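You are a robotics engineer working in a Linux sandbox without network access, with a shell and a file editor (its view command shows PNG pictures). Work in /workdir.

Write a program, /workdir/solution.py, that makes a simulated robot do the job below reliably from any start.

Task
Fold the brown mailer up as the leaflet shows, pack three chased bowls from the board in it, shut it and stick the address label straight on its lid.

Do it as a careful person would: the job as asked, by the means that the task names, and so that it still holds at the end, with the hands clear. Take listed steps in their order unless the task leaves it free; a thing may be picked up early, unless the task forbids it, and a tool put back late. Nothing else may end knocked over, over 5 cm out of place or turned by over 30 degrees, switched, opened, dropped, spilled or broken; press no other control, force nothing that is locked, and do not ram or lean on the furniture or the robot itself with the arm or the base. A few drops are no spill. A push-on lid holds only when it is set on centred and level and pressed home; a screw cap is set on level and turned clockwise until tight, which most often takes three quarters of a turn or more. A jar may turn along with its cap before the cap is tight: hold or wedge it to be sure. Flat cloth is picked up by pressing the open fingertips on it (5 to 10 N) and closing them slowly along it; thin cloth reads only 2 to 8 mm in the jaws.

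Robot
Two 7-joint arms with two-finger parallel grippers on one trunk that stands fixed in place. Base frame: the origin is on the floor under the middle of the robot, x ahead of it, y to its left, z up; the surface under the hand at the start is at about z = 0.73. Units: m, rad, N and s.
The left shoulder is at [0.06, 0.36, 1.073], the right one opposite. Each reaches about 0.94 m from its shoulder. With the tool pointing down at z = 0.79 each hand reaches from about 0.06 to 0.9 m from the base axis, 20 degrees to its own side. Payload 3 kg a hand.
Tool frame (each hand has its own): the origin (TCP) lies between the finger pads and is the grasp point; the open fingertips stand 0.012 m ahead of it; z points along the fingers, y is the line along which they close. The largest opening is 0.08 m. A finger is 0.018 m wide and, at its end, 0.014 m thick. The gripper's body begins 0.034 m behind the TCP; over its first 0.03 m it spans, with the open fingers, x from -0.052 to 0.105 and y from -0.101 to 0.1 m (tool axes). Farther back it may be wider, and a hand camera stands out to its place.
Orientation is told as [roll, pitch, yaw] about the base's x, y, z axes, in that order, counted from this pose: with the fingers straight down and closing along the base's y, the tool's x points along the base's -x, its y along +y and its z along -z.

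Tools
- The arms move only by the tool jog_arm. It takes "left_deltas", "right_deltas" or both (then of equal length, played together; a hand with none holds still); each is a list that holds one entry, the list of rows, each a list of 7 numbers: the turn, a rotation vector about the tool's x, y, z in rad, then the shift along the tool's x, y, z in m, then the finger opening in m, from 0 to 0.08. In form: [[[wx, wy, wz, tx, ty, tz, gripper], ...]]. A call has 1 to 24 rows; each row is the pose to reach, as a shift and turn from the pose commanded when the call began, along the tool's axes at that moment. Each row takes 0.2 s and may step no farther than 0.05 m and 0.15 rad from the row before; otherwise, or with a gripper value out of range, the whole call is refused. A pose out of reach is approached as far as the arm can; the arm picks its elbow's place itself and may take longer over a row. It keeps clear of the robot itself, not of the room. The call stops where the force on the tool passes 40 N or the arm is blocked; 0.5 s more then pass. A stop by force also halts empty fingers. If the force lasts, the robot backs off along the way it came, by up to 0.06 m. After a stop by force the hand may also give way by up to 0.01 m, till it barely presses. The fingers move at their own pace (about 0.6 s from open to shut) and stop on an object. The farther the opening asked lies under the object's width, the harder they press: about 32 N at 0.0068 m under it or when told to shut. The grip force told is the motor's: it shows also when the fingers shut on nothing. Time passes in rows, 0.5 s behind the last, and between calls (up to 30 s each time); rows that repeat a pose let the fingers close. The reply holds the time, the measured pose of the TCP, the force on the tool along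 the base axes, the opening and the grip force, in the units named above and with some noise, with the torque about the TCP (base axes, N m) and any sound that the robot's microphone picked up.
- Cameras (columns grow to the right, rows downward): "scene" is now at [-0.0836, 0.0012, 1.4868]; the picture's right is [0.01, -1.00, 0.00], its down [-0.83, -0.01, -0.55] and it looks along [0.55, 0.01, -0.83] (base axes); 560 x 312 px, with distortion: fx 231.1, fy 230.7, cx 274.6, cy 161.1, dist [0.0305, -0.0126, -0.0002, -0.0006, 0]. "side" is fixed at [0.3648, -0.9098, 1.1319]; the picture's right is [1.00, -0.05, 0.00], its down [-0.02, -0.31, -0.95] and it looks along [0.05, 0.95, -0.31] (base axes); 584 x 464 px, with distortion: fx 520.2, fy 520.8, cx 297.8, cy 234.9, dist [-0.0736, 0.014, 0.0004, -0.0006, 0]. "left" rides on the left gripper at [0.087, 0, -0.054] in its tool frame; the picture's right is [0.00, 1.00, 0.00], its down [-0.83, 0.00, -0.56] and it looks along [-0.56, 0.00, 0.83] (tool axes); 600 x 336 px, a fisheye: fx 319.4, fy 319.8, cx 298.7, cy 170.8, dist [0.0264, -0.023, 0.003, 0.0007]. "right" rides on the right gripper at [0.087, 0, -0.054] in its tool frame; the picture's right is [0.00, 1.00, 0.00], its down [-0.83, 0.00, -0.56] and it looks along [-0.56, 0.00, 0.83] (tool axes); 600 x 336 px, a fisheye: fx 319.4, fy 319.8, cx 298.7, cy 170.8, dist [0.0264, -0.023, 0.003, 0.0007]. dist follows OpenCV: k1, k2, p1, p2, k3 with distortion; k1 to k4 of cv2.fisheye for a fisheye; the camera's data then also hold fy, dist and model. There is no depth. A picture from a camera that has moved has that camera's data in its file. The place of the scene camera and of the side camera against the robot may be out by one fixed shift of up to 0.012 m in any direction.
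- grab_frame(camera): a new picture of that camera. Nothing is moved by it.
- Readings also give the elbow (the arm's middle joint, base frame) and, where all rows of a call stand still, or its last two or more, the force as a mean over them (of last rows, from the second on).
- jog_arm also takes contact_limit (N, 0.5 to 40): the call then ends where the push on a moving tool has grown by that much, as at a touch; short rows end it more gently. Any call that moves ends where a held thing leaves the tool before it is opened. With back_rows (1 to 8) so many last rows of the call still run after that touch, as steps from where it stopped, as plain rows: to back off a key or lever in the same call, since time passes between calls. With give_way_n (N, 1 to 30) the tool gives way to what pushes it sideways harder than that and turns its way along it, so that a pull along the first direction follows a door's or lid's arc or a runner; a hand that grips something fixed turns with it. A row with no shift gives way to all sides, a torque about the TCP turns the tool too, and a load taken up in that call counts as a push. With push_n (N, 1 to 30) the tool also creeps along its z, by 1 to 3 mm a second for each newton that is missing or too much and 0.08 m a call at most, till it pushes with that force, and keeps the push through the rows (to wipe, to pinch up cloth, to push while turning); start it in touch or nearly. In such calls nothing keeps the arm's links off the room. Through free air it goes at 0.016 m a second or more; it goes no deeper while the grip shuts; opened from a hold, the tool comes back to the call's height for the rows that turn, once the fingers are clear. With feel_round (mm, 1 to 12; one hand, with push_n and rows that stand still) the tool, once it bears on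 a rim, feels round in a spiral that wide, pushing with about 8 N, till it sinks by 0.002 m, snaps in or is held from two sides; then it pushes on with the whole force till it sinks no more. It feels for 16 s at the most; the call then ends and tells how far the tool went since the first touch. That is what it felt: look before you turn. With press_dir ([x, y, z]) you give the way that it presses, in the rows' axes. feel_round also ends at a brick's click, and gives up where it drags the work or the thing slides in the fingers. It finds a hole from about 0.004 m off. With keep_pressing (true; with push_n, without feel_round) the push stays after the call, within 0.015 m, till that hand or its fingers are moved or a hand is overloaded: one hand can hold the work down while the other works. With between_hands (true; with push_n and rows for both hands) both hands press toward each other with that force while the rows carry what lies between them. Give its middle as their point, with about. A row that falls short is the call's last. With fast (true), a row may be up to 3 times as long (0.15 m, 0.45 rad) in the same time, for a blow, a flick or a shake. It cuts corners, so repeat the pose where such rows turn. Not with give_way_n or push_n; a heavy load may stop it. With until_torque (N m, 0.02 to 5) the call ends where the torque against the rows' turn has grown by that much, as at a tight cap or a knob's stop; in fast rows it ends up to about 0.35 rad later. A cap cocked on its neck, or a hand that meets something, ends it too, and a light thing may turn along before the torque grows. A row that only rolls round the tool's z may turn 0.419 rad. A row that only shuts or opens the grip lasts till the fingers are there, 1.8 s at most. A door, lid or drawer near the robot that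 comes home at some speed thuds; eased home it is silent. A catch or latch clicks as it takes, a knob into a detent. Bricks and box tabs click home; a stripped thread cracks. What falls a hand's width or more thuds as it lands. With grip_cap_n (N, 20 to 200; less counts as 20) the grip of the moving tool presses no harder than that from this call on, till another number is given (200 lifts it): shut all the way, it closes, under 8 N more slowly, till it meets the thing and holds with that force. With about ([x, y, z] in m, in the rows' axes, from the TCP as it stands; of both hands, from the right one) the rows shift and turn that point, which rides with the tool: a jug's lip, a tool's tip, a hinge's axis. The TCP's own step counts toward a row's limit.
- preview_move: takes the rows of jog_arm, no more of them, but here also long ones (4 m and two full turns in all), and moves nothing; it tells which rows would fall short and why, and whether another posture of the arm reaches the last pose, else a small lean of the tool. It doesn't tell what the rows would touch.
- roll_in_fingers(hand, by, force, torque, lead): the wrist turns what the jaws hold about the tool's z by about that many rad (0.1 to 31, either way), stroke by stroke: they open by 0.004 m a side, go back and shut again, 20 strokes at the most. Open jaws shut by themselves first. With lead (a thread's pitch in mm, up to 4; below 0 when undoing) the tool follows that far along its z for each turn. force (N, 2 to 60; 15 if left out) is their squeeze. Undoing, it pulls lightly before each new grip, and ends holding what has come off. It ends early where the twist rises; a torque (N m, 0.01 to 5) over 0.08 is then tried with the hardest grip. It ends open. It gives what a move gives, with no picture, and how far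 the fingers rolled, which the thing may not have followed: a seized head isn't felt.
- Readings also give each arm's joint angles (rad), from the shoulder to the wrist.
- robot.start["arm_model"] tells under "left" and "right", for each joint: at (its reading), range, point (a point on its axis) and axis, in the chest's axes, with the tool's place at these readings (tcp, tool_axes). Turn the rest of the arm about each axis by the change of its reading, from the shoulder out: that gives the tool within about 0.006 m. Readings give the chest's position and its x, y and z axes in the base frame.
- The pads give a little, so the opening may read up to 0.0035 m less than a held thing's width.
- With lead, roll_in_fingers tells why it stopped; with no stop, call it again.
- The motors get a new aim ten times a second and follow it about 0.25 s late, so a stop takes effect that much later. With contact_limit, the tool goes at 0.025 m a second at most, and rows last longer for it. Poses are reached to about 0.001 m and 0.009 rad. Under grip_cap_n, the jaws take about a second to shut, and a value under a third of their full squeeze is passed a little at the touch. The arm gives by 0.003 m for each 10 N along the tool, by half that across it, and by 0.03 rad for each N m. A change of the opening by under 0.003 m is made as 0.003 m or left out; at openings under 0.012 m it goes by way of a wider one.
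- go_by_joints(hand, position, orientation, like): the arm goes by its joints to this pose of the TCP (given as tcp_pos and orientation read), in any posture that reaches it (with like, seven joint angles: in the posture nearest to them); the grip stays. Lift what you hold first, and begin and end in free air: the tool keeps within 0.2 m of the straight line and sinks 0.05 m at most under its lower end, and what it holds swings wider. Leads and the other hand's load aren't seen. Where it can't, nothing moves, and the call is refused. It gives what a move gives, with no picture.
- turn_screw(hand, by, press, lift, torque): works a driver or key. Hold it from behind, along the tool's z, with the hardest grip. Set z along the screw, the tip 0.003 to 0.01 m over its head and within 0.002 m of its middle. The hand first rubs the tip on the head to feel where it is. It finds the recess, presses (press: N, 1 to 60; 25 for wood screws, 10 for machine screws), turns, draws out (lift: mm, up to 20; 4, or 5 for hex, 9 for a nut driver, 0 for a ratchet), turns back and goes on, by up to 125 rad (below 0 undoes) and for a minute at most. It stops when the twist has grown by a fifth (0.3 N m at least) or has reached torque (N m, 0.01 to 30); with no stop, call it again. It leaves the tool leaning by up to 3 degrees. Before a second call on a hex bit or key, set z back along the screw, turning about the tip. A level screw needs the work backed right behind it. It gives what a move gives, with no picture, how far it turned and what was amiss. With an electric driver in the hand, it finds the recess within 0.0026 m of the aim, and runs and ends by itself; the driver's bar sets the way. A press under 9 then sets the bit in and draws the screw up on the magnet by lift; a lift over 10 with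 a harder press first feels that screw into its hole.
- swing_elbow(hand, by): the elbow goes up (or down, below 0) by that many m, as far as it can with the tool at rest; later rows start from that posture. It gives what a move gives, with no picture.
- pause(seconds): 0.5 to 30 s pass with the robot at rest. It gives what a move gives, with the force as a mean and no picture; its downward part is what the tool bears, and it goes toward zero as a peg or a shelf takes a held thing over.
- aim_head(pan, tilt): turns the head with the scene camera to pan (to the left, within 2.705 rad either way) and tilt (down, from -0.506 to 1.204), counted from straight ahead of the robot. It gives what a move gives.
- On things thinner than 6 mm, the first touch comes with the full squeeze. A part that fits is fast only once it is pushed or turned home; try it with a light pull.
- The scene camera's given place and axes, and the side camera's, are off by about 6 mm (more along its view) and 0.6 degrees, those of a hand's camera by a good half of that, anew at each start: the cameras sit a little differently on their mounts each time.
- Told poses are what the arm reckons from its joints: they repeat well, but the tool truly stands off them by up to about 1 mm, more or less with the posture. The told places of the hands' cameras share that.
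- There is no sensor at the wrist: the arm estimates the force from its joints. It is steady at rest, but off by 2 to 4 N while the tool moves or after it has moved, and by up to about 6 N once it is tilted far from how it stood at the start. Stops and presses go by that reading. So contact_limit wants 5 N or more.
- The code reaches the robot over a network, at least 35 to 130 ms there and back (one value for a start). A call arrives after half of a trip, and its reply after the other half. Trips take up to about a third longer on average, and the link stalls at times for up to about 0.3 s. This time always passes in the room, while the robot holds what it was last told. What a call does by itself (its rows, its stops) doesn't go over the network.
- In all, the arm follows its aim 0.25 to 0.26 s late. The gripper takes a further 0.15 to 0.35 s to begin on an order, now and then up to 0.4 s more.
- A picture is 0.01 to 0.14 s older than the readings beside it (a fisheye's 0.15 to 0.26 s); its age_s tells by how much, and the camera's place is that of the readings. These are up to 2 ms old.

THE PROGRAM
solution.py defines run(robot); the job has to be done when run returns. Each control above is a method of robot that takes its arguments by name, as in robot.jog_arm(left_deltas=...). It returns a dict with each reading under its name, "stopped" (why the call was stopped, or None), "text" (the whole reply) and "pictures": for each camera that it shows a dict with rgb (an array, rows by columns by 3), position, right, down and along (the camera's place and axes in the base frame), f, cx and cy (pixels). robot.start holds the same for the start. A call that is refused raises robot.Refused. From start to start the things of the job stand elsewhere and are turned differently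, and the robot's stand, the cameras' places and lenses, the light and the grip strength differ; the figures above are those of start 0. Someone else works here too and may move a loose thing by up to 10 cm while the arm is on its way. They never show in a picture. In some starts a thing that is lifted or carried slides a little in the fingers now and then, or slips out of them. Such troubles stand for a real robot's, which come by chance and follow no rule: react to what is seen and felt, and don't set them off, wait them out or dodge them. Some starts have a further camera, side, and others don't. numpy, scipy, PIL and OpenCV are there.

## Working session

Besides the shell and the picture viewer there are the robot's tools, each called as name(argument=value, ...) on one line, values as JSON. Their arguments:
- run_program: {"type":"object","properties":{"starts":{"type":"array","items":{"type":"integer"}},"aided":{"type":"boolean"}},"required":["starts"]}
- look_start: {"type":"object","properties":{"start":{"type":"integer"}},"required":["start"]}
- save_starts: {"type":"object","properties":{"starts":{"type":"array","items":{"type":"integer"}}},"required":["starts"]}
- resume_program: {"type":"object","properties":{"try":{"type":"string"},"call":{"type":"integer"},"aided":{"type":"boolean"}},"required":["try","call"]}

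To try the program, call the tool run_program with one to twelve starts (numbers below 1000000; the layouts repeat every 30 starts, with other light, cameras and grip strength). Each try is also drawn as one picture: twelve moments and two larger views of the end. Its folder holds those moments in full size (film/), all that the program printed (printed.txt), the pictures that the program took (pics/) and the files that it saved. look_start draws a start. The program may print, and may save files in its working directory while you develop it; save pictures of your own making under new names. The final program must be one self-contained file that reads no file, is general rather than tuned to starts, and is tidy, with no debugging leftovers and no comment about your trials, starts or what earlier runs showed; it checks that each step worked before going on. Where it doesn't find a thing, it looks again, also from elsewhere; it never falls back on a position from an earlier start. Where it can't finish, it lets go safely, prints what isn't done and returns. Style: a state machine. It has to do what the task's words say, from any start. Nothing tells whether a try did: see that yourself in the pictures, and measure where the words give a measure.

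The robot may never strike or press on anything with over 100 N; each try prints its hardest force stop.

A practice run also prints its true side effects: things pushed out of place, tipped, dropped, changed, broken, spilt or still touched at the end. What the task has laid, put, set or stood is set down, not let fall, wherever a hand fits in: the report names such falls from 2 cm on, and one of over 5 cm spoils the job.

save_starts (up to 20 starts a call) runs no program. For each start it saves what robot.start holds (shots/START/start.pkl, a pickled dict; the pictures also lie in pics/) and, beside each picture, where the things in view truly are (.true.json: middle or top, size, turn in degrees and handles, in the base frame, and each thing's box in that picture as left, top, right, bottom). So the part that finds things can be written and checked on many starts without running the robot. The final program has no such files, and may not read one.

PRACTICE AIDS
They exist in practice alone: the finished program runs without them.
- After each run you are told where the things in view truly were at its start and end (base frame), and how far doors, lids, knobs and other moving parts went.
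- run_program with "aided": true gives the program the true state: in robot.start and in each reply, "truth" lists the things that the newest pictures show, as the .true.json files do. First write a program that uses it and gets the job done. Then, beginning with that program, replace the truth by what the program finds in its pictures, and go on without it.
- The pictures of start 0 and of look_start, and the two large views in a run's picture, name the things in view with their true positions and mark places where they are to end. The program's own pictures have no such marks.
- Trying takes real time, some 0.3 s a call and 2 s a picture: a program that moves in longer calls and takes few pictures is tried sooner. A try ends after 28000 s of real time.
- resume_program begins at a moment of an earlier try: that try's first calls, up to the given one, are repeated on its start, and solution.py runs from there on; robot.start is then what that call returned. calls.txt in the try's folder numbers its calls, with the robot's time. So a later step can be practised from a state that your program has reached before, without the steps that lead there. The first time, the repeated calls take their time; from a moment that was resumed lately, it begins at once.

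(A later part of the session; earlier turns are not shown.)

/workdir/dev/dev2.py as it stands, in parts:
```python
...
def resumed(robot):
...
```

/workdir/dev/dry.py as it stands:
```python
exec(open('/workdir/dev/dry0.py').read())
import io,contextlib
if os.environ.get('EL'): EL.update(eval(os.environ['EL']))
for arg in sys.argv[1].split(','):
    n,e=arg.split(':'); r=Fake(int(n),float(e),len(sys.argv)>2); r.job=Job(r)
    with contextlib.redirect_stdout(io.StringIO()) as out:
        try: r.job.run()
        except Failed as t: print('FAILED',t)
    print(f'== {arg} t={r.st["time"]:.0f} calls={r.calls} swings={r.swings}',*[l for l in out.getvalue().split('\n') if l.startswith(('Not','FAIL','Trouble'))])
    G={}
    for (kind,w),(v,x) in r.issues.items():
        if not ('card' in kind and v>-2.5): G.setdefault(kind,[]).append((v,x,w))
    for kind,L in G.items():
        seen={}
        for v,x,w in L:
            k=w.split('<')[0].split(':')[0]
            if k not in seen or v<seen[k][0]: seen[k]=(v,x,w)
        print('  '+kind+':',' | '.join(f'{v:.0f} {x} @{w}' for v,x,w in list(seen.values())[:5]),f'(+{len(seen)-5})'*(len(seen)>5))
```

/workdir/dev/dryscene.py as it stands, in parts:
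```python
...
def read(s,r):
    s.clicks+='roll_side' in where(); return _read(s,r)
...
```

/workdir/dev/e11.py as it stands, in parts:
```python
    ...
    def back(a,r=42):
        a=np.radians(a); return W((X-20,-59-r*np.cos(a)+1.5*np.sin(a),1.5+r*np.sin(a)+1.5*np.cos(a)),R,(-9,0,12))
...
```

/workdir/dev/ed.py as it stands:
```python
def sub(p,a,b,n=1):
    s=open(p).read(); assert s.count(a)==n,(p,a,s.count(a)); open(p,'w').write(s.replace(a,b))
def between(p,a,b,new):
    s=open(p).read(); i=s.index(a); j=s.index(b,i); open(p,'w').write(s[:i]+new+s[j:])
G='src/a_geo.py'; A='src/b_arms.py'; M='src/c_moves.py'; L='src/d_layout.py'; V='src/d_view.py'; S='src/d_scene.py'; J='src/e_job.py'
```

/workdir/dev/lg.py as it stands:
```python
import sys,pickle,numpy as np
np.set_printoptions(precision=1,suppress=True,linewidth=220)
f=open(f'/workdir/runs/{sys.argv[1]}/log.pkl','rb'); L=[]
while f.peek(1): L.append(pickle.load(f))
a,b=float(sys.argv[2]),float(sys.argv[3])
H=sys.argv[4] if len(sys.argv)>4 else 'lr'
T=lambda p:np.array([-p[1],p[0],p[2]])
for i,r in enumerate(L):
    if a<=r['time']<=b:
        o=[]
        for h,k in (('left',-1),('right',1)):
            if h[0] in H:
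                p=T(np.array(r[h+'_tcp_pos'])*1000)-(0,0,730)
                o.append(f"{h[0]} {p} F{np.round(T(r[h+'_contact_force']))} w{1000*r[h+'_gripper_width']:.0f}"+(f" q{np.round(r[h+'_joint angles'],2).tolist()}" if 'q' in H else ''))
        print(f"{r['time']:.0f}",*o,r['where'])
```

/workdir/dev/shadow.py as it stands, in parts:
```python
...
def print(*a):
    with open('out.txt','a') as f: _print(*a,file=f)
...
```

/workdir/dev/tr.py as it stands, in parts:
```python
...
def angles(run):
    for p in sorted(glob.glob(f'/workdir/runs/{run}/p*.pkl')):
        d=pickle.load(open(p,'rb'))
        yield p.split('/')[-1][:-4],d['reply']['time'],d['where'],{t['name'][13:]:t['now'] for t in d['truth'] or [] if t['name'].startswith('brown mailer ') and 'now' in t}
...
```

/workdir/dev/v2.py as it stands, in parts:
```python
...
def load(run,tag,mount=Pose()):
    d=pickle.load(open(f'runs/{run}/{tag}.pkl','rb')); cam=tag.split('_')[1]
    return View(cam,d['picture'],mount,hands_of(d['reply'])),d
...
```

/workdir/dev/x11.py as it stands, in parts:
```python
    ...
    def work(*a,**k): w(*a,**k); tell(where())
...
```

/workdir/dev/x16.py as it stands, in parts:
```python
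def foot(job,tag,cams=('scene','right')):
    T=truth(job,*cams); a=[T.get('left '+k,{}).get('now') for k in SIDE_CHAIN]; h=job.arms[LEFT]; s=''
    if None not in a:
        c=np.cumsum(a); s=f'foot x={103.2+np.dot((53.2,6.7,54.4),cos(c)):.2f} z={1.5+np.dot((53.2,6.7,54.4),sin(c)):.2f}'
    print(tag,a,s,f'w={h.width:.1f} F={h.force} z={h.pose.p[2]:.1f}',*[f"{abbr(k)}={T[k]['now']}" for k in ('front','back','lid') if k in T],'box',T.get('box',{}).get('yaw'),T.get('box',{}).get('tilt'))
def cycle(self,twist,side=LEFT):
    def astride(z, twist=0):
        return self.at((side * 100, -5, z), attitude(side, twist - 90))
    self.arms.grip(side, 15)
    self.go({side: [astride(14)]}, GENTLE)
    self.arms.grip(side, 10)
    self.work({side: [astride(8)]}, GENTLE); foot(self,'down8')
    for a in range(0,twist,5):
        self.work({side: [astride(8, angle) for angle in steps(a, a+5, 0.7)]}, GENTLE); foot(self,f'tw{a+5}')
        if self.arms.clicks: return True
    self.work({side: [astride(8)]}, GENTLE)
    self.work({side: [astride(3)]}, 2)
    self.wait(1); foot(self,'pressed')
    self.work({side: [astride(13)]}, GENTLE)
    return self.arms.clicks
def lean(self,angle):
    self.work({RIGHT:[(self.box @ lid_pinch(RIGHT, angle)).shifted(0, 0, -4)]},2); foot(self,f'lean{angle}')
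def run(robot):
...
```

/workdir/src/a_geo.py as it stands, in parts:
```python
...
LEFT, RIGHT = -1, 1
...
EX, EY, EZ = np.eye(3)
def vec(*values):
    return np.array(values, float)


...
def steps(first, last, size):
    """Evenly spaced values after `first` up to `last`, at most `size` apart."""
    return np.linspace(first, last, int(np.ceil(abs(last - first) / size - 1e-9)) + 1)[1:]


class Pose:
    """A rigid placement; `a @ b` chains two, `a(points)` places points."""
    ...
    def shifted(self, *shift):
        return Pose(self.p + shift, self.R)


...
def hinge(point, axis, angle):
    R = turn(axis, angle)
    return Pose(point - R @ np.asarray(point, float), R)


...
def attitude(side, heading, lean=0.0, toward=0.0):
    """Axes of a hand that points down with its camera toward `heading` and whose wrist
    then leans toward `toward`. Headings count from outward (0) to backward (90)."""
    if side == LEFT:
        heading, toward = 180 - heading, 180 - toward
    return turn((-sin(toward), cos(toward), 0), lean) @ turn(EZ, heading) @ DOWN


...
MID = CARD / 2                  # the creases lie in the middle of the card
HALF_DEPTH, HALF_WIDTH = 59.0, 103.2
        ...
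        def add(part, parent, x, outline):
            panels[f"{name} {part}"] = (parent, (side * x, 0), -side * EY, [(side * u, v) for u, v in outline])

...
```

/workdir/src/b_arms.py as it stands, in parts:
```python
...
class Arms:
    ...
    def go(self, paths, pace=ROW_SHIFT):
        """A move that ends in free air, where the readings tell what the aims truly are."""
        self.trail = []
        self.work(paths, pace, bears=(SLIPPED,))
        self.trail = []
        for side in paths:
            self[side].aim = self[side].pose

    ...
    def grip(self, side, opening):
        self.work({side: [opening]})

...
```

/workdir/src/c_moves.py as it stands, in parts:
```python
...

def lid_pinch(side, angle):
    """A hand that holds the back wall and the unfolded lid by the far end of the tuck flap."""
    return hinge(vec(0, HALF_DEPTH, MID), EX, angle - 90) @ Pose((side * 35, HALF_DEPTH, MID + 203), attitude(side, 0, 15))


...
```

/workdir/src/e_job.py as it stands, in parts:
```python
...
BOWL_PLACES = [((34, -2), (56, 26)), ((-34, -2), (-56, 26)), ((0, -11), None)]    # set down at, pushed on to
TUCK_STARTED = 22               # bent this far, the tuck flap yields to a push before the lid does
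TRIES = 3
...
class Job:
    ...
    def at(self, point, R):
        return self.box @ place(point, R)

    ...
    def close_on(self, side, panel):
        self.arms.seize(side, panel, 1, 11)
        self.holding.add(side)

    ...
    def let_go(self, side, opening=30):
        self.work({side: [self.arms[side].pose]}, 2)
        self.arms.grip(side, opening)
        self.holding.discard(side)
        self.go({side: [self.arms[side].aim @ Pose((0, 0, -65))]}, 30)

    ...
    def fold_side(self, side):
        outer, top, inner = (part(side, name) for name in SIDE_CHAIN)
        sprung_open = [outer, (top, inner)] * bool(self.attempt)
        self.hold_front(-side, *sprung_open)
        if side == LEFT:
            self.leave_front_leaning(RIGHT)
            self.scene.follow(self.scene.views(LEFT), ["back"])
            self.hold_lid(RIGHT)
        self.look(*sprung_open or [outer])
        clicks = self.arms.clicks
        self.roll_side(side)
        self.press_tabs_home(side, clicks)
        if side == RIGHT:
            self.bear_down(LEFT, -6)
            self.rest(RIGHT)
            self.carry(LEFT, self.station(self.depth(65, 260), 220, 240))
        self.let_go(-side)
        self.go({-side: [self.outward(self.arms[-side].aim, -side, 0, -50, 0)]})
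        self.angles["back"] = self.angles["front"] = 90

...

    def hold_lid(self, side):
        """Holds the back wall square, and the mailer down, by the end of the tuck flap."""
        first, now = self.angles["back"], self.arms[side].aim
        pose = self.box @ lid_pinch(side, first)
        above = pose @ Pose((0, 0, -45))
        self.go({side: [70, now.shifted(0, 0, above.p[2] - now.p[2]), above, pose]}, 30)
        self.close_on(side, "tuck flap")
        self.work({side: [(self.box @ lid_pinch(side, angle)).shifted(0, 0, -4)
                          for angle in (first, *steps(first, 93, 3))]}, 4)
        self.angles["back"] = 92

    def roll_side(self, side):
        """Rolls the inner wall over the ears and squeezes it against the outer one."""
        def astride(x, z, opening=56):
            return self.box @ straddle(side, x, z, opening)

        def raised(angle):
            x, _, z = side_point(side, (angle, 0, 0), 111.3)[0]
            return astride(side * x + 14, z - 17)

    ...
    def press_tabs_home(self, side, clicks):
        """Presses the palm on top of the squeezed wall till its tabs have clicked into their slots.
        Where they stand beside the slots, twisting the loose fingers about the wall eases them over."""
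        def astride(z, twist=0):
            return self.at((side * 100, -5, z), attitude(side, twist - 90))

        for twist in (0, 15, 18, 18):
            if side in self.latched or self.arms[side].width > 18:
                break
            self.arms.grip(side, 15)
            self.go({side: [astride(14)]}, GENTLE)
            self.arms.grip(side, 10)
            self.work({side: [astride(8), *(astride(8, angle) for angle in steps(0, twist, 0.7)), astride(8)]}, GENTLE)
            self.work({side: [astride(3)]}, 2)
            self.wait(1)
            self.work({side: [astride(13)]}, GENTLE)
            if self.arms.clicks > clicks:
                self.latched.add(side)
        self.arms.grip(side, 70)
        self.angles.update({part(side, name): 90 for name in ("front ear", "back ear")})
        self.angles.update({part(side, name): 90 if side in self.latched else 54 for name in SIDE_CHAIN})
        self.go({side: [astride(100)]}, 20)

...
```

```bash
cd /workdir; cat runs/111_start55/out.txt | cut -c1-200
```

```text
squeezed [90.0, 70.0, 110.0] foot x=96.90 z=2.59 w=9.2 F=[-0.3  1.6  3. ] z=26.8 F=91.3 B=91.4 L=2.3 box -89.0 0
lean90 [89.8, 69.6, 108.9] foot x=95.50 z=2.68 w=15.2 F=[ 2.1  1.2 -3.5] z=26.8 F=91.3 L=0.3 box -89.0 1
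lean87 [89.8, 69.6, 108.8] foot x=95.41 z=2.68 w=15.2 F=[ 1.7  0.8 -3.1] z=26.9 F=91.3 L=-0.4 box -89.0 1
down8 [89.9, 72.0, 108.2] foot x=97.02 z=2.38 w=9.2 F=[ 3.3 -1.1  8. ] z=24.0 F=91.3 L=-0.1 box -89.0 0
tw5 [89.9, 72.8, 107.4] foot x=96.99 z=2.29 w=9.7 F=[4.  0.8 5.7] z=23.9 F=91.3 L=-0.1 box -89.0 0
tw10 [89.7, 78.4, 102.0] foot x=97.02 z=1.68 w=12.0 F=[1.8 2.8 5.9] z=23.0 F=91.3 L=-0.2 box -89.0 0
   !! heard: click, click t=428 cycle:8
tw15 [89.9, 80.0, 100.4] foot x=96.98 z=1.48 w=13.5 F=[4.7 3.1 3.6] z=22.8 F=91.3 L=-0.2 box -89.0 0
```

```bash
cd /workdir; cat dev/x16h.py > dev/x16.py; cat >> dev/x16.py <<'E'
def run(robot):
    job=self=resumed(robot); side=LEFT
    self.roll_side(side)
    self.arms.grip(side, 15)
    lean(self,89.5)
    if not (self.arms.clicks or cycle(self,15)):
        lean(self,87)
        cycle(self,15)
    self.arms.grip(side, 15)
    lean(self,93)
    self.work({side: [self.at((side * 100, -5, 3), attitude(side, - 90))]}, 2); foot(self,'pressed')
    self.work({side: [self.at((side * 100, -5, 13), attitude(side, - 90))]}, 2)
    self.arms.grip(side, 70)
    self.go({side: [self.at((side * 100, -5, 100), attitude(side, - 90))]}, 20)
    self.let_go(RIGHT); foot(self,'end',('scene','right','left'))
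E
dev/res 107_start55 383 x16.py
```

```text
try 107_start55 call 199 t 383.4 look:4<fold_side:7
```

resume_program(try="107_start55", call=199, aided=true)

```text
start 55: the program ran to its end; ended at 446 s after 57 calls; force stops 0; side effects: none; picture: runs/112_start55/film.png
truly, at the start (base frame, m): brown mailer middle [0.497, 0.009, 0.731], turned -113.0 degrees; chased bowl middle [0.642, 0.38, 0.751], turned -65.0 degrees; brown mailer inside top [0.501, 0.008, 0.733], turned -113.0 degrees; chased bowl middle [0.47, 0.301, 0.751], turned -65.0 degrees; chased bowl middle [0.556, 0.34, 0.751], turned -65.0 degrees; address label middle [0.44, -0.308, 0.805], turned -113.0 degrees; board middle [0.556, 0.34, 0.735], turned -65.0 degrees; brown mailer right front ear middle [0.371, -0.075, 0.731], turned to -0.0 degrees (shut 90.0, open 0.0); brown mailer right outer wall middle [0.447, -0.111, 0.731], turned to -0.0 degrees (shut 90.0, open 0.0); brown mailer right wall top middle [0.435, -0.138, 0.731], turned to 0.0 degrees (shut 90.0, open 0.0); brown mailer left front ear middle [0.467, 0.158, 0.731], turned to -0.0 degrees (shut 90.0, open 0.0); brown mailer front wall middle [0.418, 0.042, 0.731], turned to 0.0 degrees (shut 90.0, open 0.0); brown mailer right inner wall middle [0.424, -0.165, 0.731], turned to 0.0 degrees (shut 90.0, open 0.0); brown mailer left inner wall middle [0.57, 0.184, 0.731], turned to 0.0 degrees (shut 90.0, open 0.0); brown mailer left wall top middle [0.558, 0.157, 0.731], turned to 0.0 degrees (shut 90.0, open 0.0); brown mailer right back ear middle [0.526, -0.139, 0.731], turned to 0.0 degrees (shut 90.0, open 0.0)
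truly, at the end (base frame, m): brown mailer middle [0.498, -0.021, 0.731], turned -89.0 degrees; chased bowl middle [0.642, 0.38, 0.751], turned -65.0 degrees; brown mailer inside top [0.502, -0.021, 0.733], turned -89.0 degrees; chased bowl middle [0.469, 0.301, 0.751], turned -65.0 degrees; chased bowl middle [0.556, 0.341, 0.751], turned -65.0 degrees; address label middle [0.44, -0.308, 0.805], turned -113.0 degrees; brown mailer left wall top middle [0.496, 0.079, 0.785], turned to 88.1 degrees (shut 90.0, open 0.0); brown mailer left lid wing middle [0.552, 0.091, 0.844], turned to 0.4 degrees (shut 90.0, open 0.0); brown mailer left inner wall middle [0.496, 0.075, 0.759], turned to 91.2 degrees (shut 90.0, open 0.0); brown mailer left outer wall middle [0.496, 0.082, 0.758], turned to 89.5 degrees (shut 90.0, open 0.0); brown mailer tuck flap middle [0.552, -0.02, 0.922], turned to -0.4 degrees (shut 90.0, open 0.0); brown mailer left front ear middle [0.463, 0.078, 0.756], turned to 89.5 degrees (shut 90.0, open 0.0); brown mailer left back ear middle [0.528, 0.08, 0.757], turned to 89.5 degrees (shut 90.0, open 0.0); brown mailer lid middle [0.555, -0.02, 0.842], turned to 1.2 degrees (shut 90.0, open 0.0); brown mailer front wall middle [0.439, -0.022, 0.758], turned to 91.3 degrees (shut 90.0, open 0.0); brown mailer back wall middle [0.556, -0.02, 0.758], turned to 90.5 degrees (shut 90.0, open 0.0)
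truly, parts that move: brown mailer right front ear turns from 90 (shut) to 0 (open) degrees: -0 at the start, -0 to -0 on the way, -0 at the end; brown mailer right outer wall turns from 90 (shut) to 0 (open) degrees: -0 at the start, -0 to 0.4 on the way, 0.4 at the end; brown mailer right wall top turns from 90 (shut) to 0 (open) degrees: 0 at the start, 0 to 0 on the way, 0 at the end; brown mailer left front ear turns from 90 (shut) to 0 (open) degrees: -0 at the start, -0 to 90 on the way, 89.5 at the end; brown mailer front wall turns from 90 (shut) to 0 (open) degrees: 0 at the start, 0 to 92.3 on the way, 91.3 at the end; brown mailer right inner wall turns from 90 (shut) to 0 (open) degrees: 0 at the start, 0 to 0 on the way, 0 at the end; brown mailer left inner wall turns from 90 (shut) to 0 (open) degrees: 0 at the start, 0 to 111.1 on the way, 91.2 at the end; brown mailer left wall top turns from 90 (shut) to 0 (open) degrees: 0 at the start, 0 to 98.8 on the way, 88.1 at the end
```

```bash
cd /workdir; cat runs/112_start55/out.txt | cut -c1-200
```

```text
lean89.5 [89.3, 71.5, 101.9] foot x=90.61 z=2.94 w=15.8 F=[ 4.2  1.9 -3. ] z=26.5 F=91.3 B=90.1 L=-1.0 box -89.0 0
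down8 [89.7, 69.8, 107.5] foot x=94.36 z=2.72 w=11.2 F=[ 5.8 -1.7  9.6] z=24.1 F=91.3 B=89.8 L=-0.6 box -89.0 0
tw5 [89.8, 69.8, 107.7] foot x=94.54 z=2.70 w=12.0 F=[6.3 3.1 5.7] z=24.1 F=91.3 B=89.8 L=-0.5 box -89.0 0
tw10 [89.8, 69.6, 108.7] foot x=95.31 z=2.69 w=13.0 F=[4.8 3.8 6.9] z=23.7 F=91.3 B=89.7 L=-0.5 box -89.0 0
tw15 [89.8, 76.8, 103.5] foot x=96.96 z=1.85 w=13.5 F=[4.3 3.1 5.6] z=23.1 F=91.3 L=-0.4 box -89.0 0
   !! heard: click, click t=427 cycle:10
   !! stopped in row 2 (left hand): the held thing left the tool; the commanded pose is now the measured one t=427 cycle:10
pressed [89.9, 85.6, 94.9] foot x=96.99 z=0.83 w=10.7 F=[-3.4 -2.8 13.6] z=22.3 F=91.3 L=-0.2 box -89.0 0
lean93 [89.5, 85.4, 93.8] foot x=95.76 z=0.91 w=15.0 F=[-0.7  0.5 -4. ] z=25.2 F=91.3 L=3.5 box -89.0 0
pressed [90.5, 88.9, 91.6] foot x=96.99 z=0.38 w=15.0 F=[-2.  -4.9 12.7] z=22.0 F=91.3 B=90.4 L=3.5 box -89.0 0
end [89.5, 88.1, 91.2] foot x=95.83 z=0.59 w=70.0 F=[-0.2  0.  -1.7] z=111.8 F=91.3 B=90.5 L=1.2 box -89.0 0
```

```bash
cd /workdir; cat > /tmp/e.py <<'E'
exec(open('dev/ed.py').read())
between(J,'    def hold_lid(','    def roll_side(','''    def hold_lid(self):
        """The right hand holds the back wall square, and the mailer down, by the end of the tuck flap."""
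        first, now = self.angles["back"], self.arms[RIGHT].aim
        pose = self.box @ lid_pinch(first)
        above = pose @ Pose((0, 0, -45))
        self.go({RIGHT: [70, now.shifted(0, 0, above.p[2] - now.p[2]), above, pose]}, 30)
        self.close_on(RIGHT, "tuck flap")
        self.lean_lid(first, *steps(first, LID_HELD, 3))
        self.angles["back"] = 91

    def lean_lid(self, *angles):
        self.work({RIGHT: [(self.box @ lid_pinch(angle)).shifted(0, 0, -4) for angle in angles]}, 4)

''')
sub(J,'self.hold_lid(RIGHT)','self.hold_lid()')
sub(M,'''def lid_pinch(side, angle):
    """A hand that holds the back wall and the unfolded lid by the far end of the tuck flap."""
    return hinge(vec(0, HALF_DEPTH, MID), EX, angle - 90) @ Pose((side * 35, HALF_DEPTH, MID + 203), attitude(side, 0, 15))''',
'''def lid_pinch(angle):
    """The right hand holding the back wall and the unfolded lid by the far end of the tuck flap."""
    return hinge(vec(0, HALF_DEPTH, MID), EX, angle - 90) @ Pose((35, HALF_DEPTH, MID + 203), attitude(RIGHT, 0, 15))''')
sub(J,'''        Where they stand beside the slots, twisting the loose fingers about the wall eases them over."""''',
'''        Where they stand beside the slots, twisting the loose fingers about the wall eases them over.
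        The first side to be rolled drags the back wall in under its top, so that wall is eased back."""''')
sub(J,'''        for twist in (0, 15, 18, 18):
            if side in self.latched or self.arms[side].width > 18:
                break
            self.arms.grip(side, 15)
''','''        for twist, lean in ((0, 89.5), (17, 89.5), (19, 87), (19, 91)):
            if side in self.latched or self.arms[side].width > 18:
                break
            self.arms.grip(side, 15)
            if side == LEFT:
                self.lean_lid(lean)
''')
sub(J,'''                self.latched.add(side)
        self.arms.grip(side, 70)
''','''                self.latched.add(side)
        if side == LEFT:
            self.lean_lid(LID_HELD)
        self.arms.grip(side, 70)
''')
sub(J,'''TUCK_STARTED = 22 ''','''LID_HELD = 93.0                 # the lid bends a little: held at this angle, the back wall stands square
TUCK_STARTED = 22 ''')
E
python3 /tmp/e.py; grep -n "lid_pinch" src/*.py; sed -n '/def fold_side/,/def fold_ear(/p;/def press_tabs_home/,/the bowls/p' src/e_job.py; dev/o 107_start78 170 | head -24 | cut -c1-200;  dev/o 107_start56 170 | grep -B3 -A6 "passed its limit" | cut -c1-200
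```

```text
src/c_moves.py:134:def lid_pinch(angle):
src/e_job.py:471:        pose = self.box @ lid_pinch(first)
src/e_job.py:479:        self.work({RIGHT: [(self.box @ lid_pinch(angle)).shifted(0, 0, -4) for angle in angles]}, 4)
    def fold_side(self, side):
        outer, top, inner = (part(side, name) for name in SIDE_CHAIN)
        sprung_open = [outer, (top, inner)] * bool(self.attempt)
        self.hold_front(-side, *sprung_open)
        if side == LEFT:
            self.leave_front_leaning(RIGHT)
            self.scene.follow(self.scene.views(LEFT), ["back"])
            self.hold_lid()
        self.look(*sprung_open or [outer])
        clicks = self.arms.clicks
        self.roll_side(side)
        self.press_tabs_home(side, clicks)
        if side == RIGHT:
            self.bear_down(LEFT, -6)
            self.rest(RIGHT)
            self.carry(LEFT, self.station(self.depth(65, 260), 220, 240))
        self.let_go(-side)
        self.go({-side: [self.outward(self.arms[-side].aim, -side, 0, -50, 0)]})
        self.angles["back"] = self.angles["front"] = 90

    def fold_ear(self, side, name, push, stroke, way_in, way_out):
    def press_tabs_home(self, side, clicks):
        """Presses the palm on top of the squeezed wall till its tabs have clicked into their slots.
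        Where they stand beside the slots, twisting the loose fingers about the wall eases them over.
        The first side to be rolled drags the back wall in under its top, so that wall is eased back."""
        def astride(z, twist=0):
            return self.at((side * 100, -5, z), attitude(side, twist - 90))

        for twist, lean in ((0, 89.5), (17, 89.5), (19, 87), (19, 91)):
            if side in self.latched or self.arms[side].width > 18:
                break
            self.arms.grip(side, 15)
            if side == LEFT:
                self.lean_lid(lean)
            self.go({side: [astride(14)]}, GENTLE)
            self.arms.grip(side, 10)
            self.work({side: [astride(8), *(astride(8, angle) for angle in steps(0, twist, 0.7)), astride(8)]}, GENTLE)
            self.work({side: [astride(3)]}, 2)
            self.wait(1)
            self.work({side: [astride(13)]}, GENTLE)
            if self.arms.clicks > clicks:
                self.latched.add(side)
        if side == LEFT:
            self.lean_lid(LID_HELD)
        self.arms.grip(side, 70)
        self.angles.update({part(side, name): 90 for name in ("front ear", "back ear")})
        self.angles.update({part(side, name): 90 if side in self.latched else 54 for name in SIDE_CHAIN})
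        self.go({side: [astride(100)]}, 20)

    # ---- the bowls
find the things, attempt 1
   stock M=[-16.8 543.9] y31 edge 364 mailer e2,0,-0 board e0,0,0  label e1,-0,-0 [-0.1  0.1 -2.7] [0.  1.5 4.6]
   <9 t39> M=-17,544,31 d=0,0,-0 e=2,0,-0 q1.5
lift the front wall, attempt 1
   !! stopped in row 19 (left hand): OVER t=54 slide:9<bring_to_edge:10
   !! stopped in row 4 (left hand): OVER t=56 slide:9<bring_to_edge:10
   <11 t67> M=-2,451,-0 d=-2,-0,-0 e=1,0,-0 q1.4
   <12 t110> M=5,457,3 d=7,6,3 e=1,0,-0 q1.3 F=80(80) LFE=-1(0) RFE=0(0)
crease the front wall, attempt 1
   <13 t117> M=4,495,-3 d=4,-5,-3 e=0,1,-0 q1.4
   <15 t154> M=5,500,-4 d=1,5,-0 e=1,1,-1 q1.4 F=92(93) LFE=-29(-29) RFE=-28(-29)
start the back crease, attempt 1
   <17 t203> M=0,463,-0 d=0,-1,-0 e=0,1,-0 q1.3 F=89(89) B=22
lift the back wall, attempt 1
   <19 t244> M=-1,467,3 d=-1,5,3 e=1,0,-0 q1.3 B=49
crease the back wall, attempt 1
   <21 t288> M=-0,465,2 d=1,-2,-1 e=1,1,-0 q1.2 F=90 B=87
fold the left ears in, attempt 1
   <22 t306> M=-1,500,-0 d=-1,-0,-0 e=1,1,-0 q1.1 RBE=0(-14)
   <23 t348> M=-1,500,0 d=0,1,0 e=1,0,0 q1.2 F=90(89) B=81(81) LFE=82(83) LBE=76 RBE=0(-14)
raise the left side, attempt 1
   <24 t378> M=-0,500,0 d=1,-0,0 e=2,1,0 q1.1 F=90(89) B=78(79) LO=45 RBE=0(-10)
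roll the left side in, attempt 1
   <25 t389> M=-0,500,0 d=-0,0,-0 e=2,1,0 q1.0 B=78(79) RBE=0(-10)
```

```bash
cd /workdir; cat > /tmp/e.py <<'E'
exec(open('dev/ed.py').read())
sub(J,'''        sprung_open = [outer, (top, inner)] * bool(self.attempt)
''','''        if self.angles[outer] < 78:
            self.arms.clicks = 0
        sprung_open = [outer, (top, inner)] * bool(self.attempt)
''')
sub(J,'''        clicks = self.arms.clicks
        self.roll_side(side)
        self.press_tabs_home(side, clicks)
''','''        self.roll_side(side)
        self.press_tabs_home(side)
''')
sub(J,'def press_tabs_home(self, side, clicks):','def press_tabs_home(self, side):')
sub(J,'''            if side in self.latched or self.arms[side].width > 18:
''','''            if self.arms[side].width > 18:
''')
sub(J,'''            if self.arms.clicks > clicks:
                self.latched.add(side)
        if side == LEFT:
            self.lean_lid(LID_HELD)
        self.arms.grip(side, 70)
''','''            if self.arms.clicks:
                break
        if side == LEFT:
            self.lean_lid(LID_HELD)
        self.arms.grip(side, 70)
        if self.arms.clicks:
            self.latched.add(side)
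''')
E
python3 /tmp/e.py; python3 dev/lg.py 107_start78 44 62 | cut -c1-200; python3 - <<'E'
import pickle
f=open('/workdir/runs/107_start78/log.pkl','rb')
while f.peek(1):
    r=pickle.load(f)
    if r['stopped'] and r['time']<60: print(r['text'])
f=open('/workdir/runs/107_start56/log.pkl','rb')
while f.peek(1):
    r=pickle.load(f)
    if r['stopped'] and 'limit' in r['stopped']: print(r['time'],r['where'],r['stopped'])
E
```

```text
46 l [-199.4  583.4   23.8] F[ 0. -0. -0.] w0 r [ 36.5 723.8  23. ] F[ 0. -3.  3.] w0 slide:6<bring_to_edge:10
48 l [-201.1  583.7   12.4] F[ 0.  1. -0.] w0 r [ 36.6 723.7  13.2] F[ 0. -3.  2.] w0 slide:7<bring_to_edge:10
50 l [-193.3  583.5   12.4] F[ 1. -0. -0.] w0 r [ 32.9 716.6  13.3] F[-0. -3.  0.] w0 slide:8<bring_to_edge:10
54 l [-147.5  561.8   12.8] F[-2.  0. -0.] w2 r [112.6 590.2  13.3] F[ 4. -4.  3.] w0 slide:9<bring_to_edge:10
56 l [-136.   569.8   12.9] F[ 1.  1. -2.] w0 r [125.2 580.1  13.8] F[ 1. -3.  0.] w0 slide:9<bring_to_edge:10
57 l [-131.2  574.8   12.4] F[-1. -0. -0.] w0 r [130.9 574.4  12.3] F[-2. -2. -1.] w0 slide:9<bring_to_edge:10
58 l [-133.6  576.3  111.4] F[ 1.  1. -2.] w0 r [133.4 576.3 111.5] F[ 1. -2.  0.] w0 slide:11<bring_to_edge:10
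60 l [-133.2  576.3  111.3] F[-0.  1. -2.] w0 r [146.4 458.5 179.2] F[-0. -2.  2.] w0 rest:2<look:3
time: 54.1
left_tcp_pos: [0.5618, 0.1475, 0.7428]
left_orientation: [0.002, 0.0, -1.194]
left_contact_force: [0.4, 1.8, -0.3]
left_wrist_torque: [0.22, -0.07, 0.01]
left_gripper_width: 0.0024
left_finger_force: 0.0
left_joint angles: [0.33, 0.616, 0.058, 2.182, -0.103, 0.346, -0.719]
left_elbow: [0.295, 0.274, 1.2831]
right_tcp_pos: [0.5902, -0.1126, 0.7433]
right_orientation: [0.005, 0.002, -1.202]
right_contact_force: [-4.3, -3.7, 3.0]
right_wrist_torque: [0.1, -0.4, 0.14]
right_gripper_width: 0.0
right_finger_force: 20.7
right_joint angles: [0.648, 0.698, -0.19, 2.028, 0.291, 0.436, 1.44]
right_elbow: [0.2808, -0.2131, 1.2629]
left joints allow a turn about the tool's z of: [3.491, -3.491]
right joints allow a turn about the tool's z of: [1.047, -5.934]
chest position: [-0.0002, -0.0, 1.0731]
chest axes: [[1.0, -0.0001, 0.0001], [0.0001, 1.0, 0.0001], [-0.0001, -0.0001, 1.0]]
head pan, tilt: [0.0, 0.901]
stops so far: 1, the hardest at 40 N
stopped in row 19 (left hand): the force on the tool passed its limit at 40 N (the readings are from after the stop); the commanded pose is now the measured one
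time: 55.7
left_tcp_pos: [0.5698, 0.136, 0.7429]
left_orientation: [0.0, 0.005, -1.276]
left_contact_force: [1.0, -0.9, -1.7]
left_wrist_torque: [0.08, 0.04, -0.07]
left_gripper_width: 0.0
left_finger_force: 0.2
left_joint angles: [0.328, 0.637, 0.073, 2.135, -0.129, 0.377, -0.77]
left_elbow: [0.2989, 0.272, 1.278]
right_tcp_pos: [0.5801, -0.1252, 0.7438]
right_orientation: [0.007, 0.0, -1.273]
right_contact_force: [-3.2, -1.2, 0.3]
right_wrist_torque: [0.13, -0.3, 0.0]
right_gripper_width: 0.0
right_finger_force: 20.4
right_joint angles: [0.654, 0.672, -0.201, 2.084, 0.316, 0.407, 1.478]
right_elbow: [0.2759, -0.2148, 1.2701]
left joints allow a turn about the tool's z of: [3.491, -3.491]
right joints allow a turn about the tool's z of: [1.047, -6.109]
chest position: [-0.0001, 0.0001, 1.0731]
chest axes: [[1.0, 0.0, 0.0], [0.0, 1.0, 0.0], [0.0, 0.0, 1.0]]
head pan, tilt: [0.0, 0.901]
stops so far: 2, the hardest at 40 N
stopped in row 4 (left hand): the force on the tool passed its limit at 40 N (the readings are from after the stop); the commanded pose is now the measured one
205.4 lift_back:9<succeeds:2 stopped in row 15 (left hand): the force on the tool passed its limit at 40 N (the readings are from after the stop); the commanded pose is now the measured one
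```

```bash
cd /workdir; python3 dev/dry.py 3:315 2>&1 | tail -8; dev/mk3
```

```text
== 3:315 t=855 calls=286 swings=119
  gap: 17 fork/l7 @lift_front:17<succeeds:2 | 19 body/body @start_tuck:9<fold_tuck:5 
  sinks: -21 right @look:5<succeeds:2 
```

run_program(starts=[62,65,67,68,69,72,75,77,81,82,85,87], aided=true)

```text
start 62: the program ran to its end; ended at 1046 s after 559 calls; force stops 0; side effects: none; picture: runs/113_start62/film.png
truly, at the start (base frame, m): brown mailer middle [0.479, 0.116, 0.731], turned -129.0 degrees; chased bowl middle [0.565, 0.424, 0.751], turned -100.0 degrees; brown mailer inside top [0.482, 0.114, 0.733], turned -129.0 degrees; chased bowl middle [0.659, 0.408, 0.751], turned -100.0 degrees; chased bowl middle [0.472, 0.44, 0.751], turned -100.0 degrees; address label middle [0.434, -0.315, 0.805], turned -58.0 degrees; board middle [0.565, 0.424, 0.735], turned -100.0 degrees; brown mailer back wall middle [0.546, 0.063, 0.731], turned to -0.0 degrees (shut 90.0, open 0.0); brown mailer lid middle [0.611, 0.011, 0.731], turned to -0.0 degrees (shut 90.0, open 0.0); brown mailer right lid wing middle [0.543, -0.077, 0.731], turned to 0.0 degrees (shut 90.0, open 0.0); brown mailer right back ear middle [0.466, -0.035, 0.731], turned to 0.0 degrees (shut 90.0, open 0.0); brown mailer left front ear middle [0.491, 0.267, 0.731], turned to -0.0 degrees (shut 90.0, open 0.0); brown mailer tuck flap middle [0.674, -0.039, 0.731], turned to -0.0 degrees (shut 90.0, open 0.0); brown mailer left inner wall middle [0.597, 0.264, 0.731], turned to 0.0 degrees (shut 90.0, open 0.0); brown mailer right outer wall middle [0.398, 0.015, 0.731], turned to -0.0 degrees (shut 90.0, open 0.0); brown mailer left wall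 top middle [0.578, 0.241, 0.731], turned to 0.0 degrees (shut 90.0, open 0.0)
truly, at the end (base frame, m): brown mailer middle [0.515, 0.028, 0.731], turned -90.0 degrees; chased bowl middle [0.539, -0.019, 0.744], turned -91.0 degrees; brown mailer inside top [0.519, 0.028, 0.733], turned -90.0 degrees; chased bowl middle [0.542, 0.079, 0.744], turned -115.0 degrees; chased bowl middle [0.508, 0.031, 0.744], turned -101.0 degrees; address label middle [0.512, 0.004, 0.784], turned -89.0 degrees; brown mailer left wall top middle [0.514, 0.129, 0.785], turned to 88.7 degrees (shut 90.0, open 0.0); brown mailer right wall top middle [0.516, -0.072, 0.785], turned to 87.3 degrees (shut 90.0, open 0.0); brown mailer left front ear middle [0.481, 0.128, 0.757], turned to 89.5 degrees (shut 90.0, open 0.0); brown mailer right front ear middle [0.482, -0.072, 0.757], turned to 89.5 degrees (shut 90.0, open 0.0); brown mailer left lid wing middle [0.514, 0.121, 0.763], turned to 88.8 degrees (shut 90.0, open 0.0); brown mailer right lid wing middle [0.516, -0.064, 0.763], turned to 89.5 degrees (shut 90.0, open 0.0); brown mailer left outer wall middle [0.514, 0.132, 0.758], turned to 89.5 degrees (shut 90.0, open 0.0); brown mailer right outer wall middle [0.516, -0.075, 0.758], turned to 89.5 degrees (shut 90.0, open 0.0); brown mailer left inner wall middle [0.514, 0.125, 0.759], turned to 90.5 degrees (shut 90.0, open 0.0); brown mailer right inner wall middle [0.516, -0.068, 0.759], turned to 91.9 degrees (shut 90.0, open 0.0)
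truly, parts that move: brown mailer back wall turns from 90 (shut) to 0 (open) degrees: -0 at the start, -0 to 149.2 on the way, 90.8 at the end; brown mailer lid turns from 90 (shut) to 0 (open) degrees: -0 at the start, -1.3 to 91.5 on the way, 91.5 at the end; brown mailer right lid wing turns from 90 (shut) to 0 (open) degrees: 0 at the start, 0 to 153.7 on the way, 89.5 at the end; brown mailer right back ear turns from 90 (shut) to 0 (open) degrees: 0 at the start, -31.8 to 135.5 on the way, 89.5 at the end; brown mailer left front ear turns from 90 (shut) to 0 (open) degrees: -0 at the start, -57 to 145 on the way, 89.5 at the end; brown mailer tuck flap turns from 90 (shut) to 0 (open) degrees: -0 at the start, -1.3 to 128.2 on the way, 88 at the end; brown mailer left inner wall turns from 90 (shut) to 0 (open) degrees: 0 at the start, 0 to 99.9 on the way, 90.5 at the end; brown mailer right outer wall turns from 90 (shut) to 0 (open) degrees: -0 at the start, -0 to 90.5 on the way, 89.5 at the end

start 65: the program ran to its end; ended at 1048 s after 565 calls; force stops 0; side effects: none; picture: runs/113_start65/film.png
truly, at the start (base frame, m): brown mailer middle [0.521, 0.051, 0.731], turned -157.0 degrees; chased bowl middle [0.468, 0.277, 0.751], turned -88.0 degrees; brown mailer inside top [0.523, 0.048, 0.733], turned -157.0 degrees; chased bowl middle [0.563, 0.281, 0.751], turned -88.0 degrees; chased bowl middle [0.658, 0.285, 0.751], turned -88.0 degrees; address label middle [0.376, -0.355, 0.805], turned -110.0 degrees; board middle [0.563, 0.281, 0.735], turned -88.0 degrees; brown mailer tuck flap middle [0.617, -0.179, 0.731], turned to -0.0 degrees (shut 90.0, open 0.0); brown mailer front wall middle [0.489, 0.13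, 0.731], turned to 0.0 degrees (shut 90.0, open 0.0); brown mailer lid middle [0.586, -0.105, 0.731], turned to -0.0 degrees (shut 90.0, open 0.0); brown mailer right lid wing middle [0.484, -0.149, 0.731], turned to 0.0 degrees (shut 90.0, open 0.0); brown mailer left front ear middle [0.605, 0.177, 0.731], turned to -0.0 degrees (shut 90.0, open 0.0); brown mailer right front ear middle [0.373, 0.081, 0.731], turned to -0.0 degrees (shut 90.0, open 0.0); brown mailer left lid wing middle [0.69, -0.064, 0.731], turned to 0.0 degrees (shut 90.0, open 0.0); brown mailer back wall middle [0.554, -0.028, 0.731], turned to -0.0 degrees (shut 90.0, open 0.0); label feeder middle [0.417, -0.369, 0.767], turned -110.0 degrees
truly, at the end (base frame, m): brown mailer middle [0.512, -0.016, 0.731], turned -89.0 degrees; chased bowl middle [0.538, -0.061, 0.744], turned -82.0 degrees; brown mailer inside top [0.516, -0.015, 0.733], turned -89.0 degrees; chased bowl middle [0.54, 0.033, 0.744], turned -97.0 degrees; chased bowl middle [0.503, -0.014, 0.744], turned -87.0 degrees; address label middle [0.51, -0.039, 0.784], turned -89.0 degrees; brown mailer left wall top middle [0.51, 0.085, 0.785], turned to 83.6 degrees (shut 90.0, open 0.0); brown mailer right wall top middle [0.515, -0.116, 0.785], turned to 88.9 degrees (shut 90.0, open 0.0); brown mailer left front ear middle [0.477, 0.084, 0.757], turned to 89.5 degrees (shut 90.0, open 0.0); brown mailer right front ear middle [0.481, -0.116, 0.757], turned to 89.5 degrees (shut 90.0, open 0.0); brown mailer left lid wing middle [0.51, 0.077, 0.763], turned to 88.8 degrees (shut 90.0, open 0.0); brown mailer left outer wall middle [0.51, 0.088, 0.758], turned to 89.5 degrees (shut 90.0, open 0.0); brown mailer left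 inner wall middle [0.51, 0.081, 0.759], turned to 95.5 degrees (shut 90.0, open 0.0); brown mailer right lid wing middle [0.514, -0.108, 0.763], turned to 88.9 degrees (shut 90.0, open 0.0); brown mailer right outer wall middle [0.515, -0.119, 0.758], turned to 89.5 degrees (shut 90.0, open 0.0); brown mailer right inner wall middle [0.515, -0.112, 0.759], turned to 90.3 degrees (shut 90.0, open 0.0)
truly, parts that move: brown mailer tuck flap turns from 90 (shut) to 0 (open) degrees: -0 at the start, -0.2 to 129.2 on the way, 88 at the end; brown mailer front wall turns from 90 (shut) to 0 (open) degrees: 0 at the start, -0.3 to 157.6 on the way, 89.4 at the end; brown mailer lid turns from 90 (shut) to 0 (open) degrees: -0 at the start, -1.5 to 91.5 on the way, 91.5 at the end; brown mailer right lid wing turns from 90 (shut) to 0 (open) degrees: 0 at the start, -0.2 to 153.6 on the way, 88.9 at the end; brown mailer left front ear turns from 90 (shut) to 0 (open) degrees: -0 at the start, -62.2 to 141.8 on the way, 89.5 at the end; brown mailer right front ear turns from 90 (shut) to 0 (open) degrees: -0 at the start, -62.2 to 143.9 on the way, 89.5 at the end; brown mailer left lid wing turns from 90 (shut) to 0 (open) degrees: 0 at the start, 0 to 154.7 on the way, 88.8 at the end; brown mailer back wall turns from 90 (shut) to 0 (open) degrees: -0 at the start, -0 to 149.9 on the way, 90.8 at the end

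start 67: the program ran to its end; ended at 1047 s after 556 calls; force stops 0; side effects: none; picture: runs/113_start67/film.png
truly, at the start (base frame, m): brown mailer middle [0.562, 0.033, 0.731], turned -54.0 degrees; chased bowl middle [0.448, 0.391, 0.751], turned -89.0 degrees; brown mailer inside top [0.565, 0.035, 0.733], turned -54.0 degrees; chased bowl middle [0.543, 0.392, 0.751], turned -89.0 degrees; chased bowl middle [0.638, 0.394, 0.751], turned -89.0 degrees; address label middle [0.481, -0.311, 0.805], turned -82.0 degrees; brown mailer right front ear middle [0.567, -0.119, 0.731], turned to -0.0 degrees (shut 90.0, open 0.0); brown mailer right wall top middle [0.656, -0.097, 0.731], turned to 0.0 degrees (shut 90.0, open 0.0); brown mailer right outer wall middle [0.638, -0.073, 0.731], turned to -0.0 degrees (shut 90.0, open 0.0); brown mailer right inner wall middle [0.673, -0.12, 0.731], turned to 0.0 degrees (shut 90.0, open 0.0); label feeder middle [0.524, -0.305, 0.767], turned -82.0 degrees; brown mailer front wall middle [0.493, -0.017, 0.731], turned to 0.0 degrees (shut 90.0, open 0.0); brown mailer right back ear middle [0.704, -0.02, 0.731], turned to 0.0 degrees (shut 90.0, open 0.0); board middle [0.543, 0.392, 0.735], turned -89.0 degrees; brown mailer back wall middle [0.631, 0.083, 0.731], turned to -0.0 degrees (shut 90.0, open 0.0); brown mailer left lid wing middle [0.635, 0.223, 0.731], turned to 0.0 degrees (shut 90.0, open 0.0)
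truly, at the end (base frame, m): brown mailer middle [0.511, 0.002, 0.731], turned -88.0 degrees; chased bowl middle [0.537, -0.038, 0.744], turned -77.0 degrees; brown mailer inside top [0.515, 0.002, 0.733], turned -88.0 degrees; chased bowl middle [0.534, 0.049, 0.744], turned -99.0 degrees; chased bowl middle [0.501, 0.004, 0.744], turned -88.0 degrees; address label middle [0.507, -0.021, 0.784], turned -90.0 degrees; brown mailer left wall top middle [0.508, 0.102, 0.785], turned to 87.6 degrees (shut 90.0, open 0.0); brown mailer right wall top middle [0.513, -0.099, 0.785], turned to 85.0 degrees (shut 90.0, open 0.0); brown mailer left front ear middle [0.474, 0.101, 0.757], turned to 89.5 degrees (shut 90.0, open 0.0); brown mailer right front ear middle [0.48, -0.099, 0.757], turned to 89.5 degrees (shut 90.0, open 0.0); brown mailer left lid wing middle [0.508, 0.094, 0.763], turned to 88.8 degrees (shut 90.0, open 0.0); brown mailer left outer wall middle [0.508, 0.105, 0.758], turned to 89.5 degrees (shut 90.0, open 0.0); brown mailer left inner wall middle [0.508, 0.098, 0.759], turned to 91.6 degrees (shut 90.0, open 0.0); brown mailer right lid wing middle [0.513, -0.091, 0.763], turned to 88.8 degrees (shut 90.0, open 0.0); brown mailer right outer wall middle [0.513, -0.102, 0.758], turned to 89.5 degrees (shut 90.0, open 0.0); brown mailer right inner wall middle [0.513, -0.095, 0.759], turned to 94.2 degrees (shut 90.0, open 0.0)
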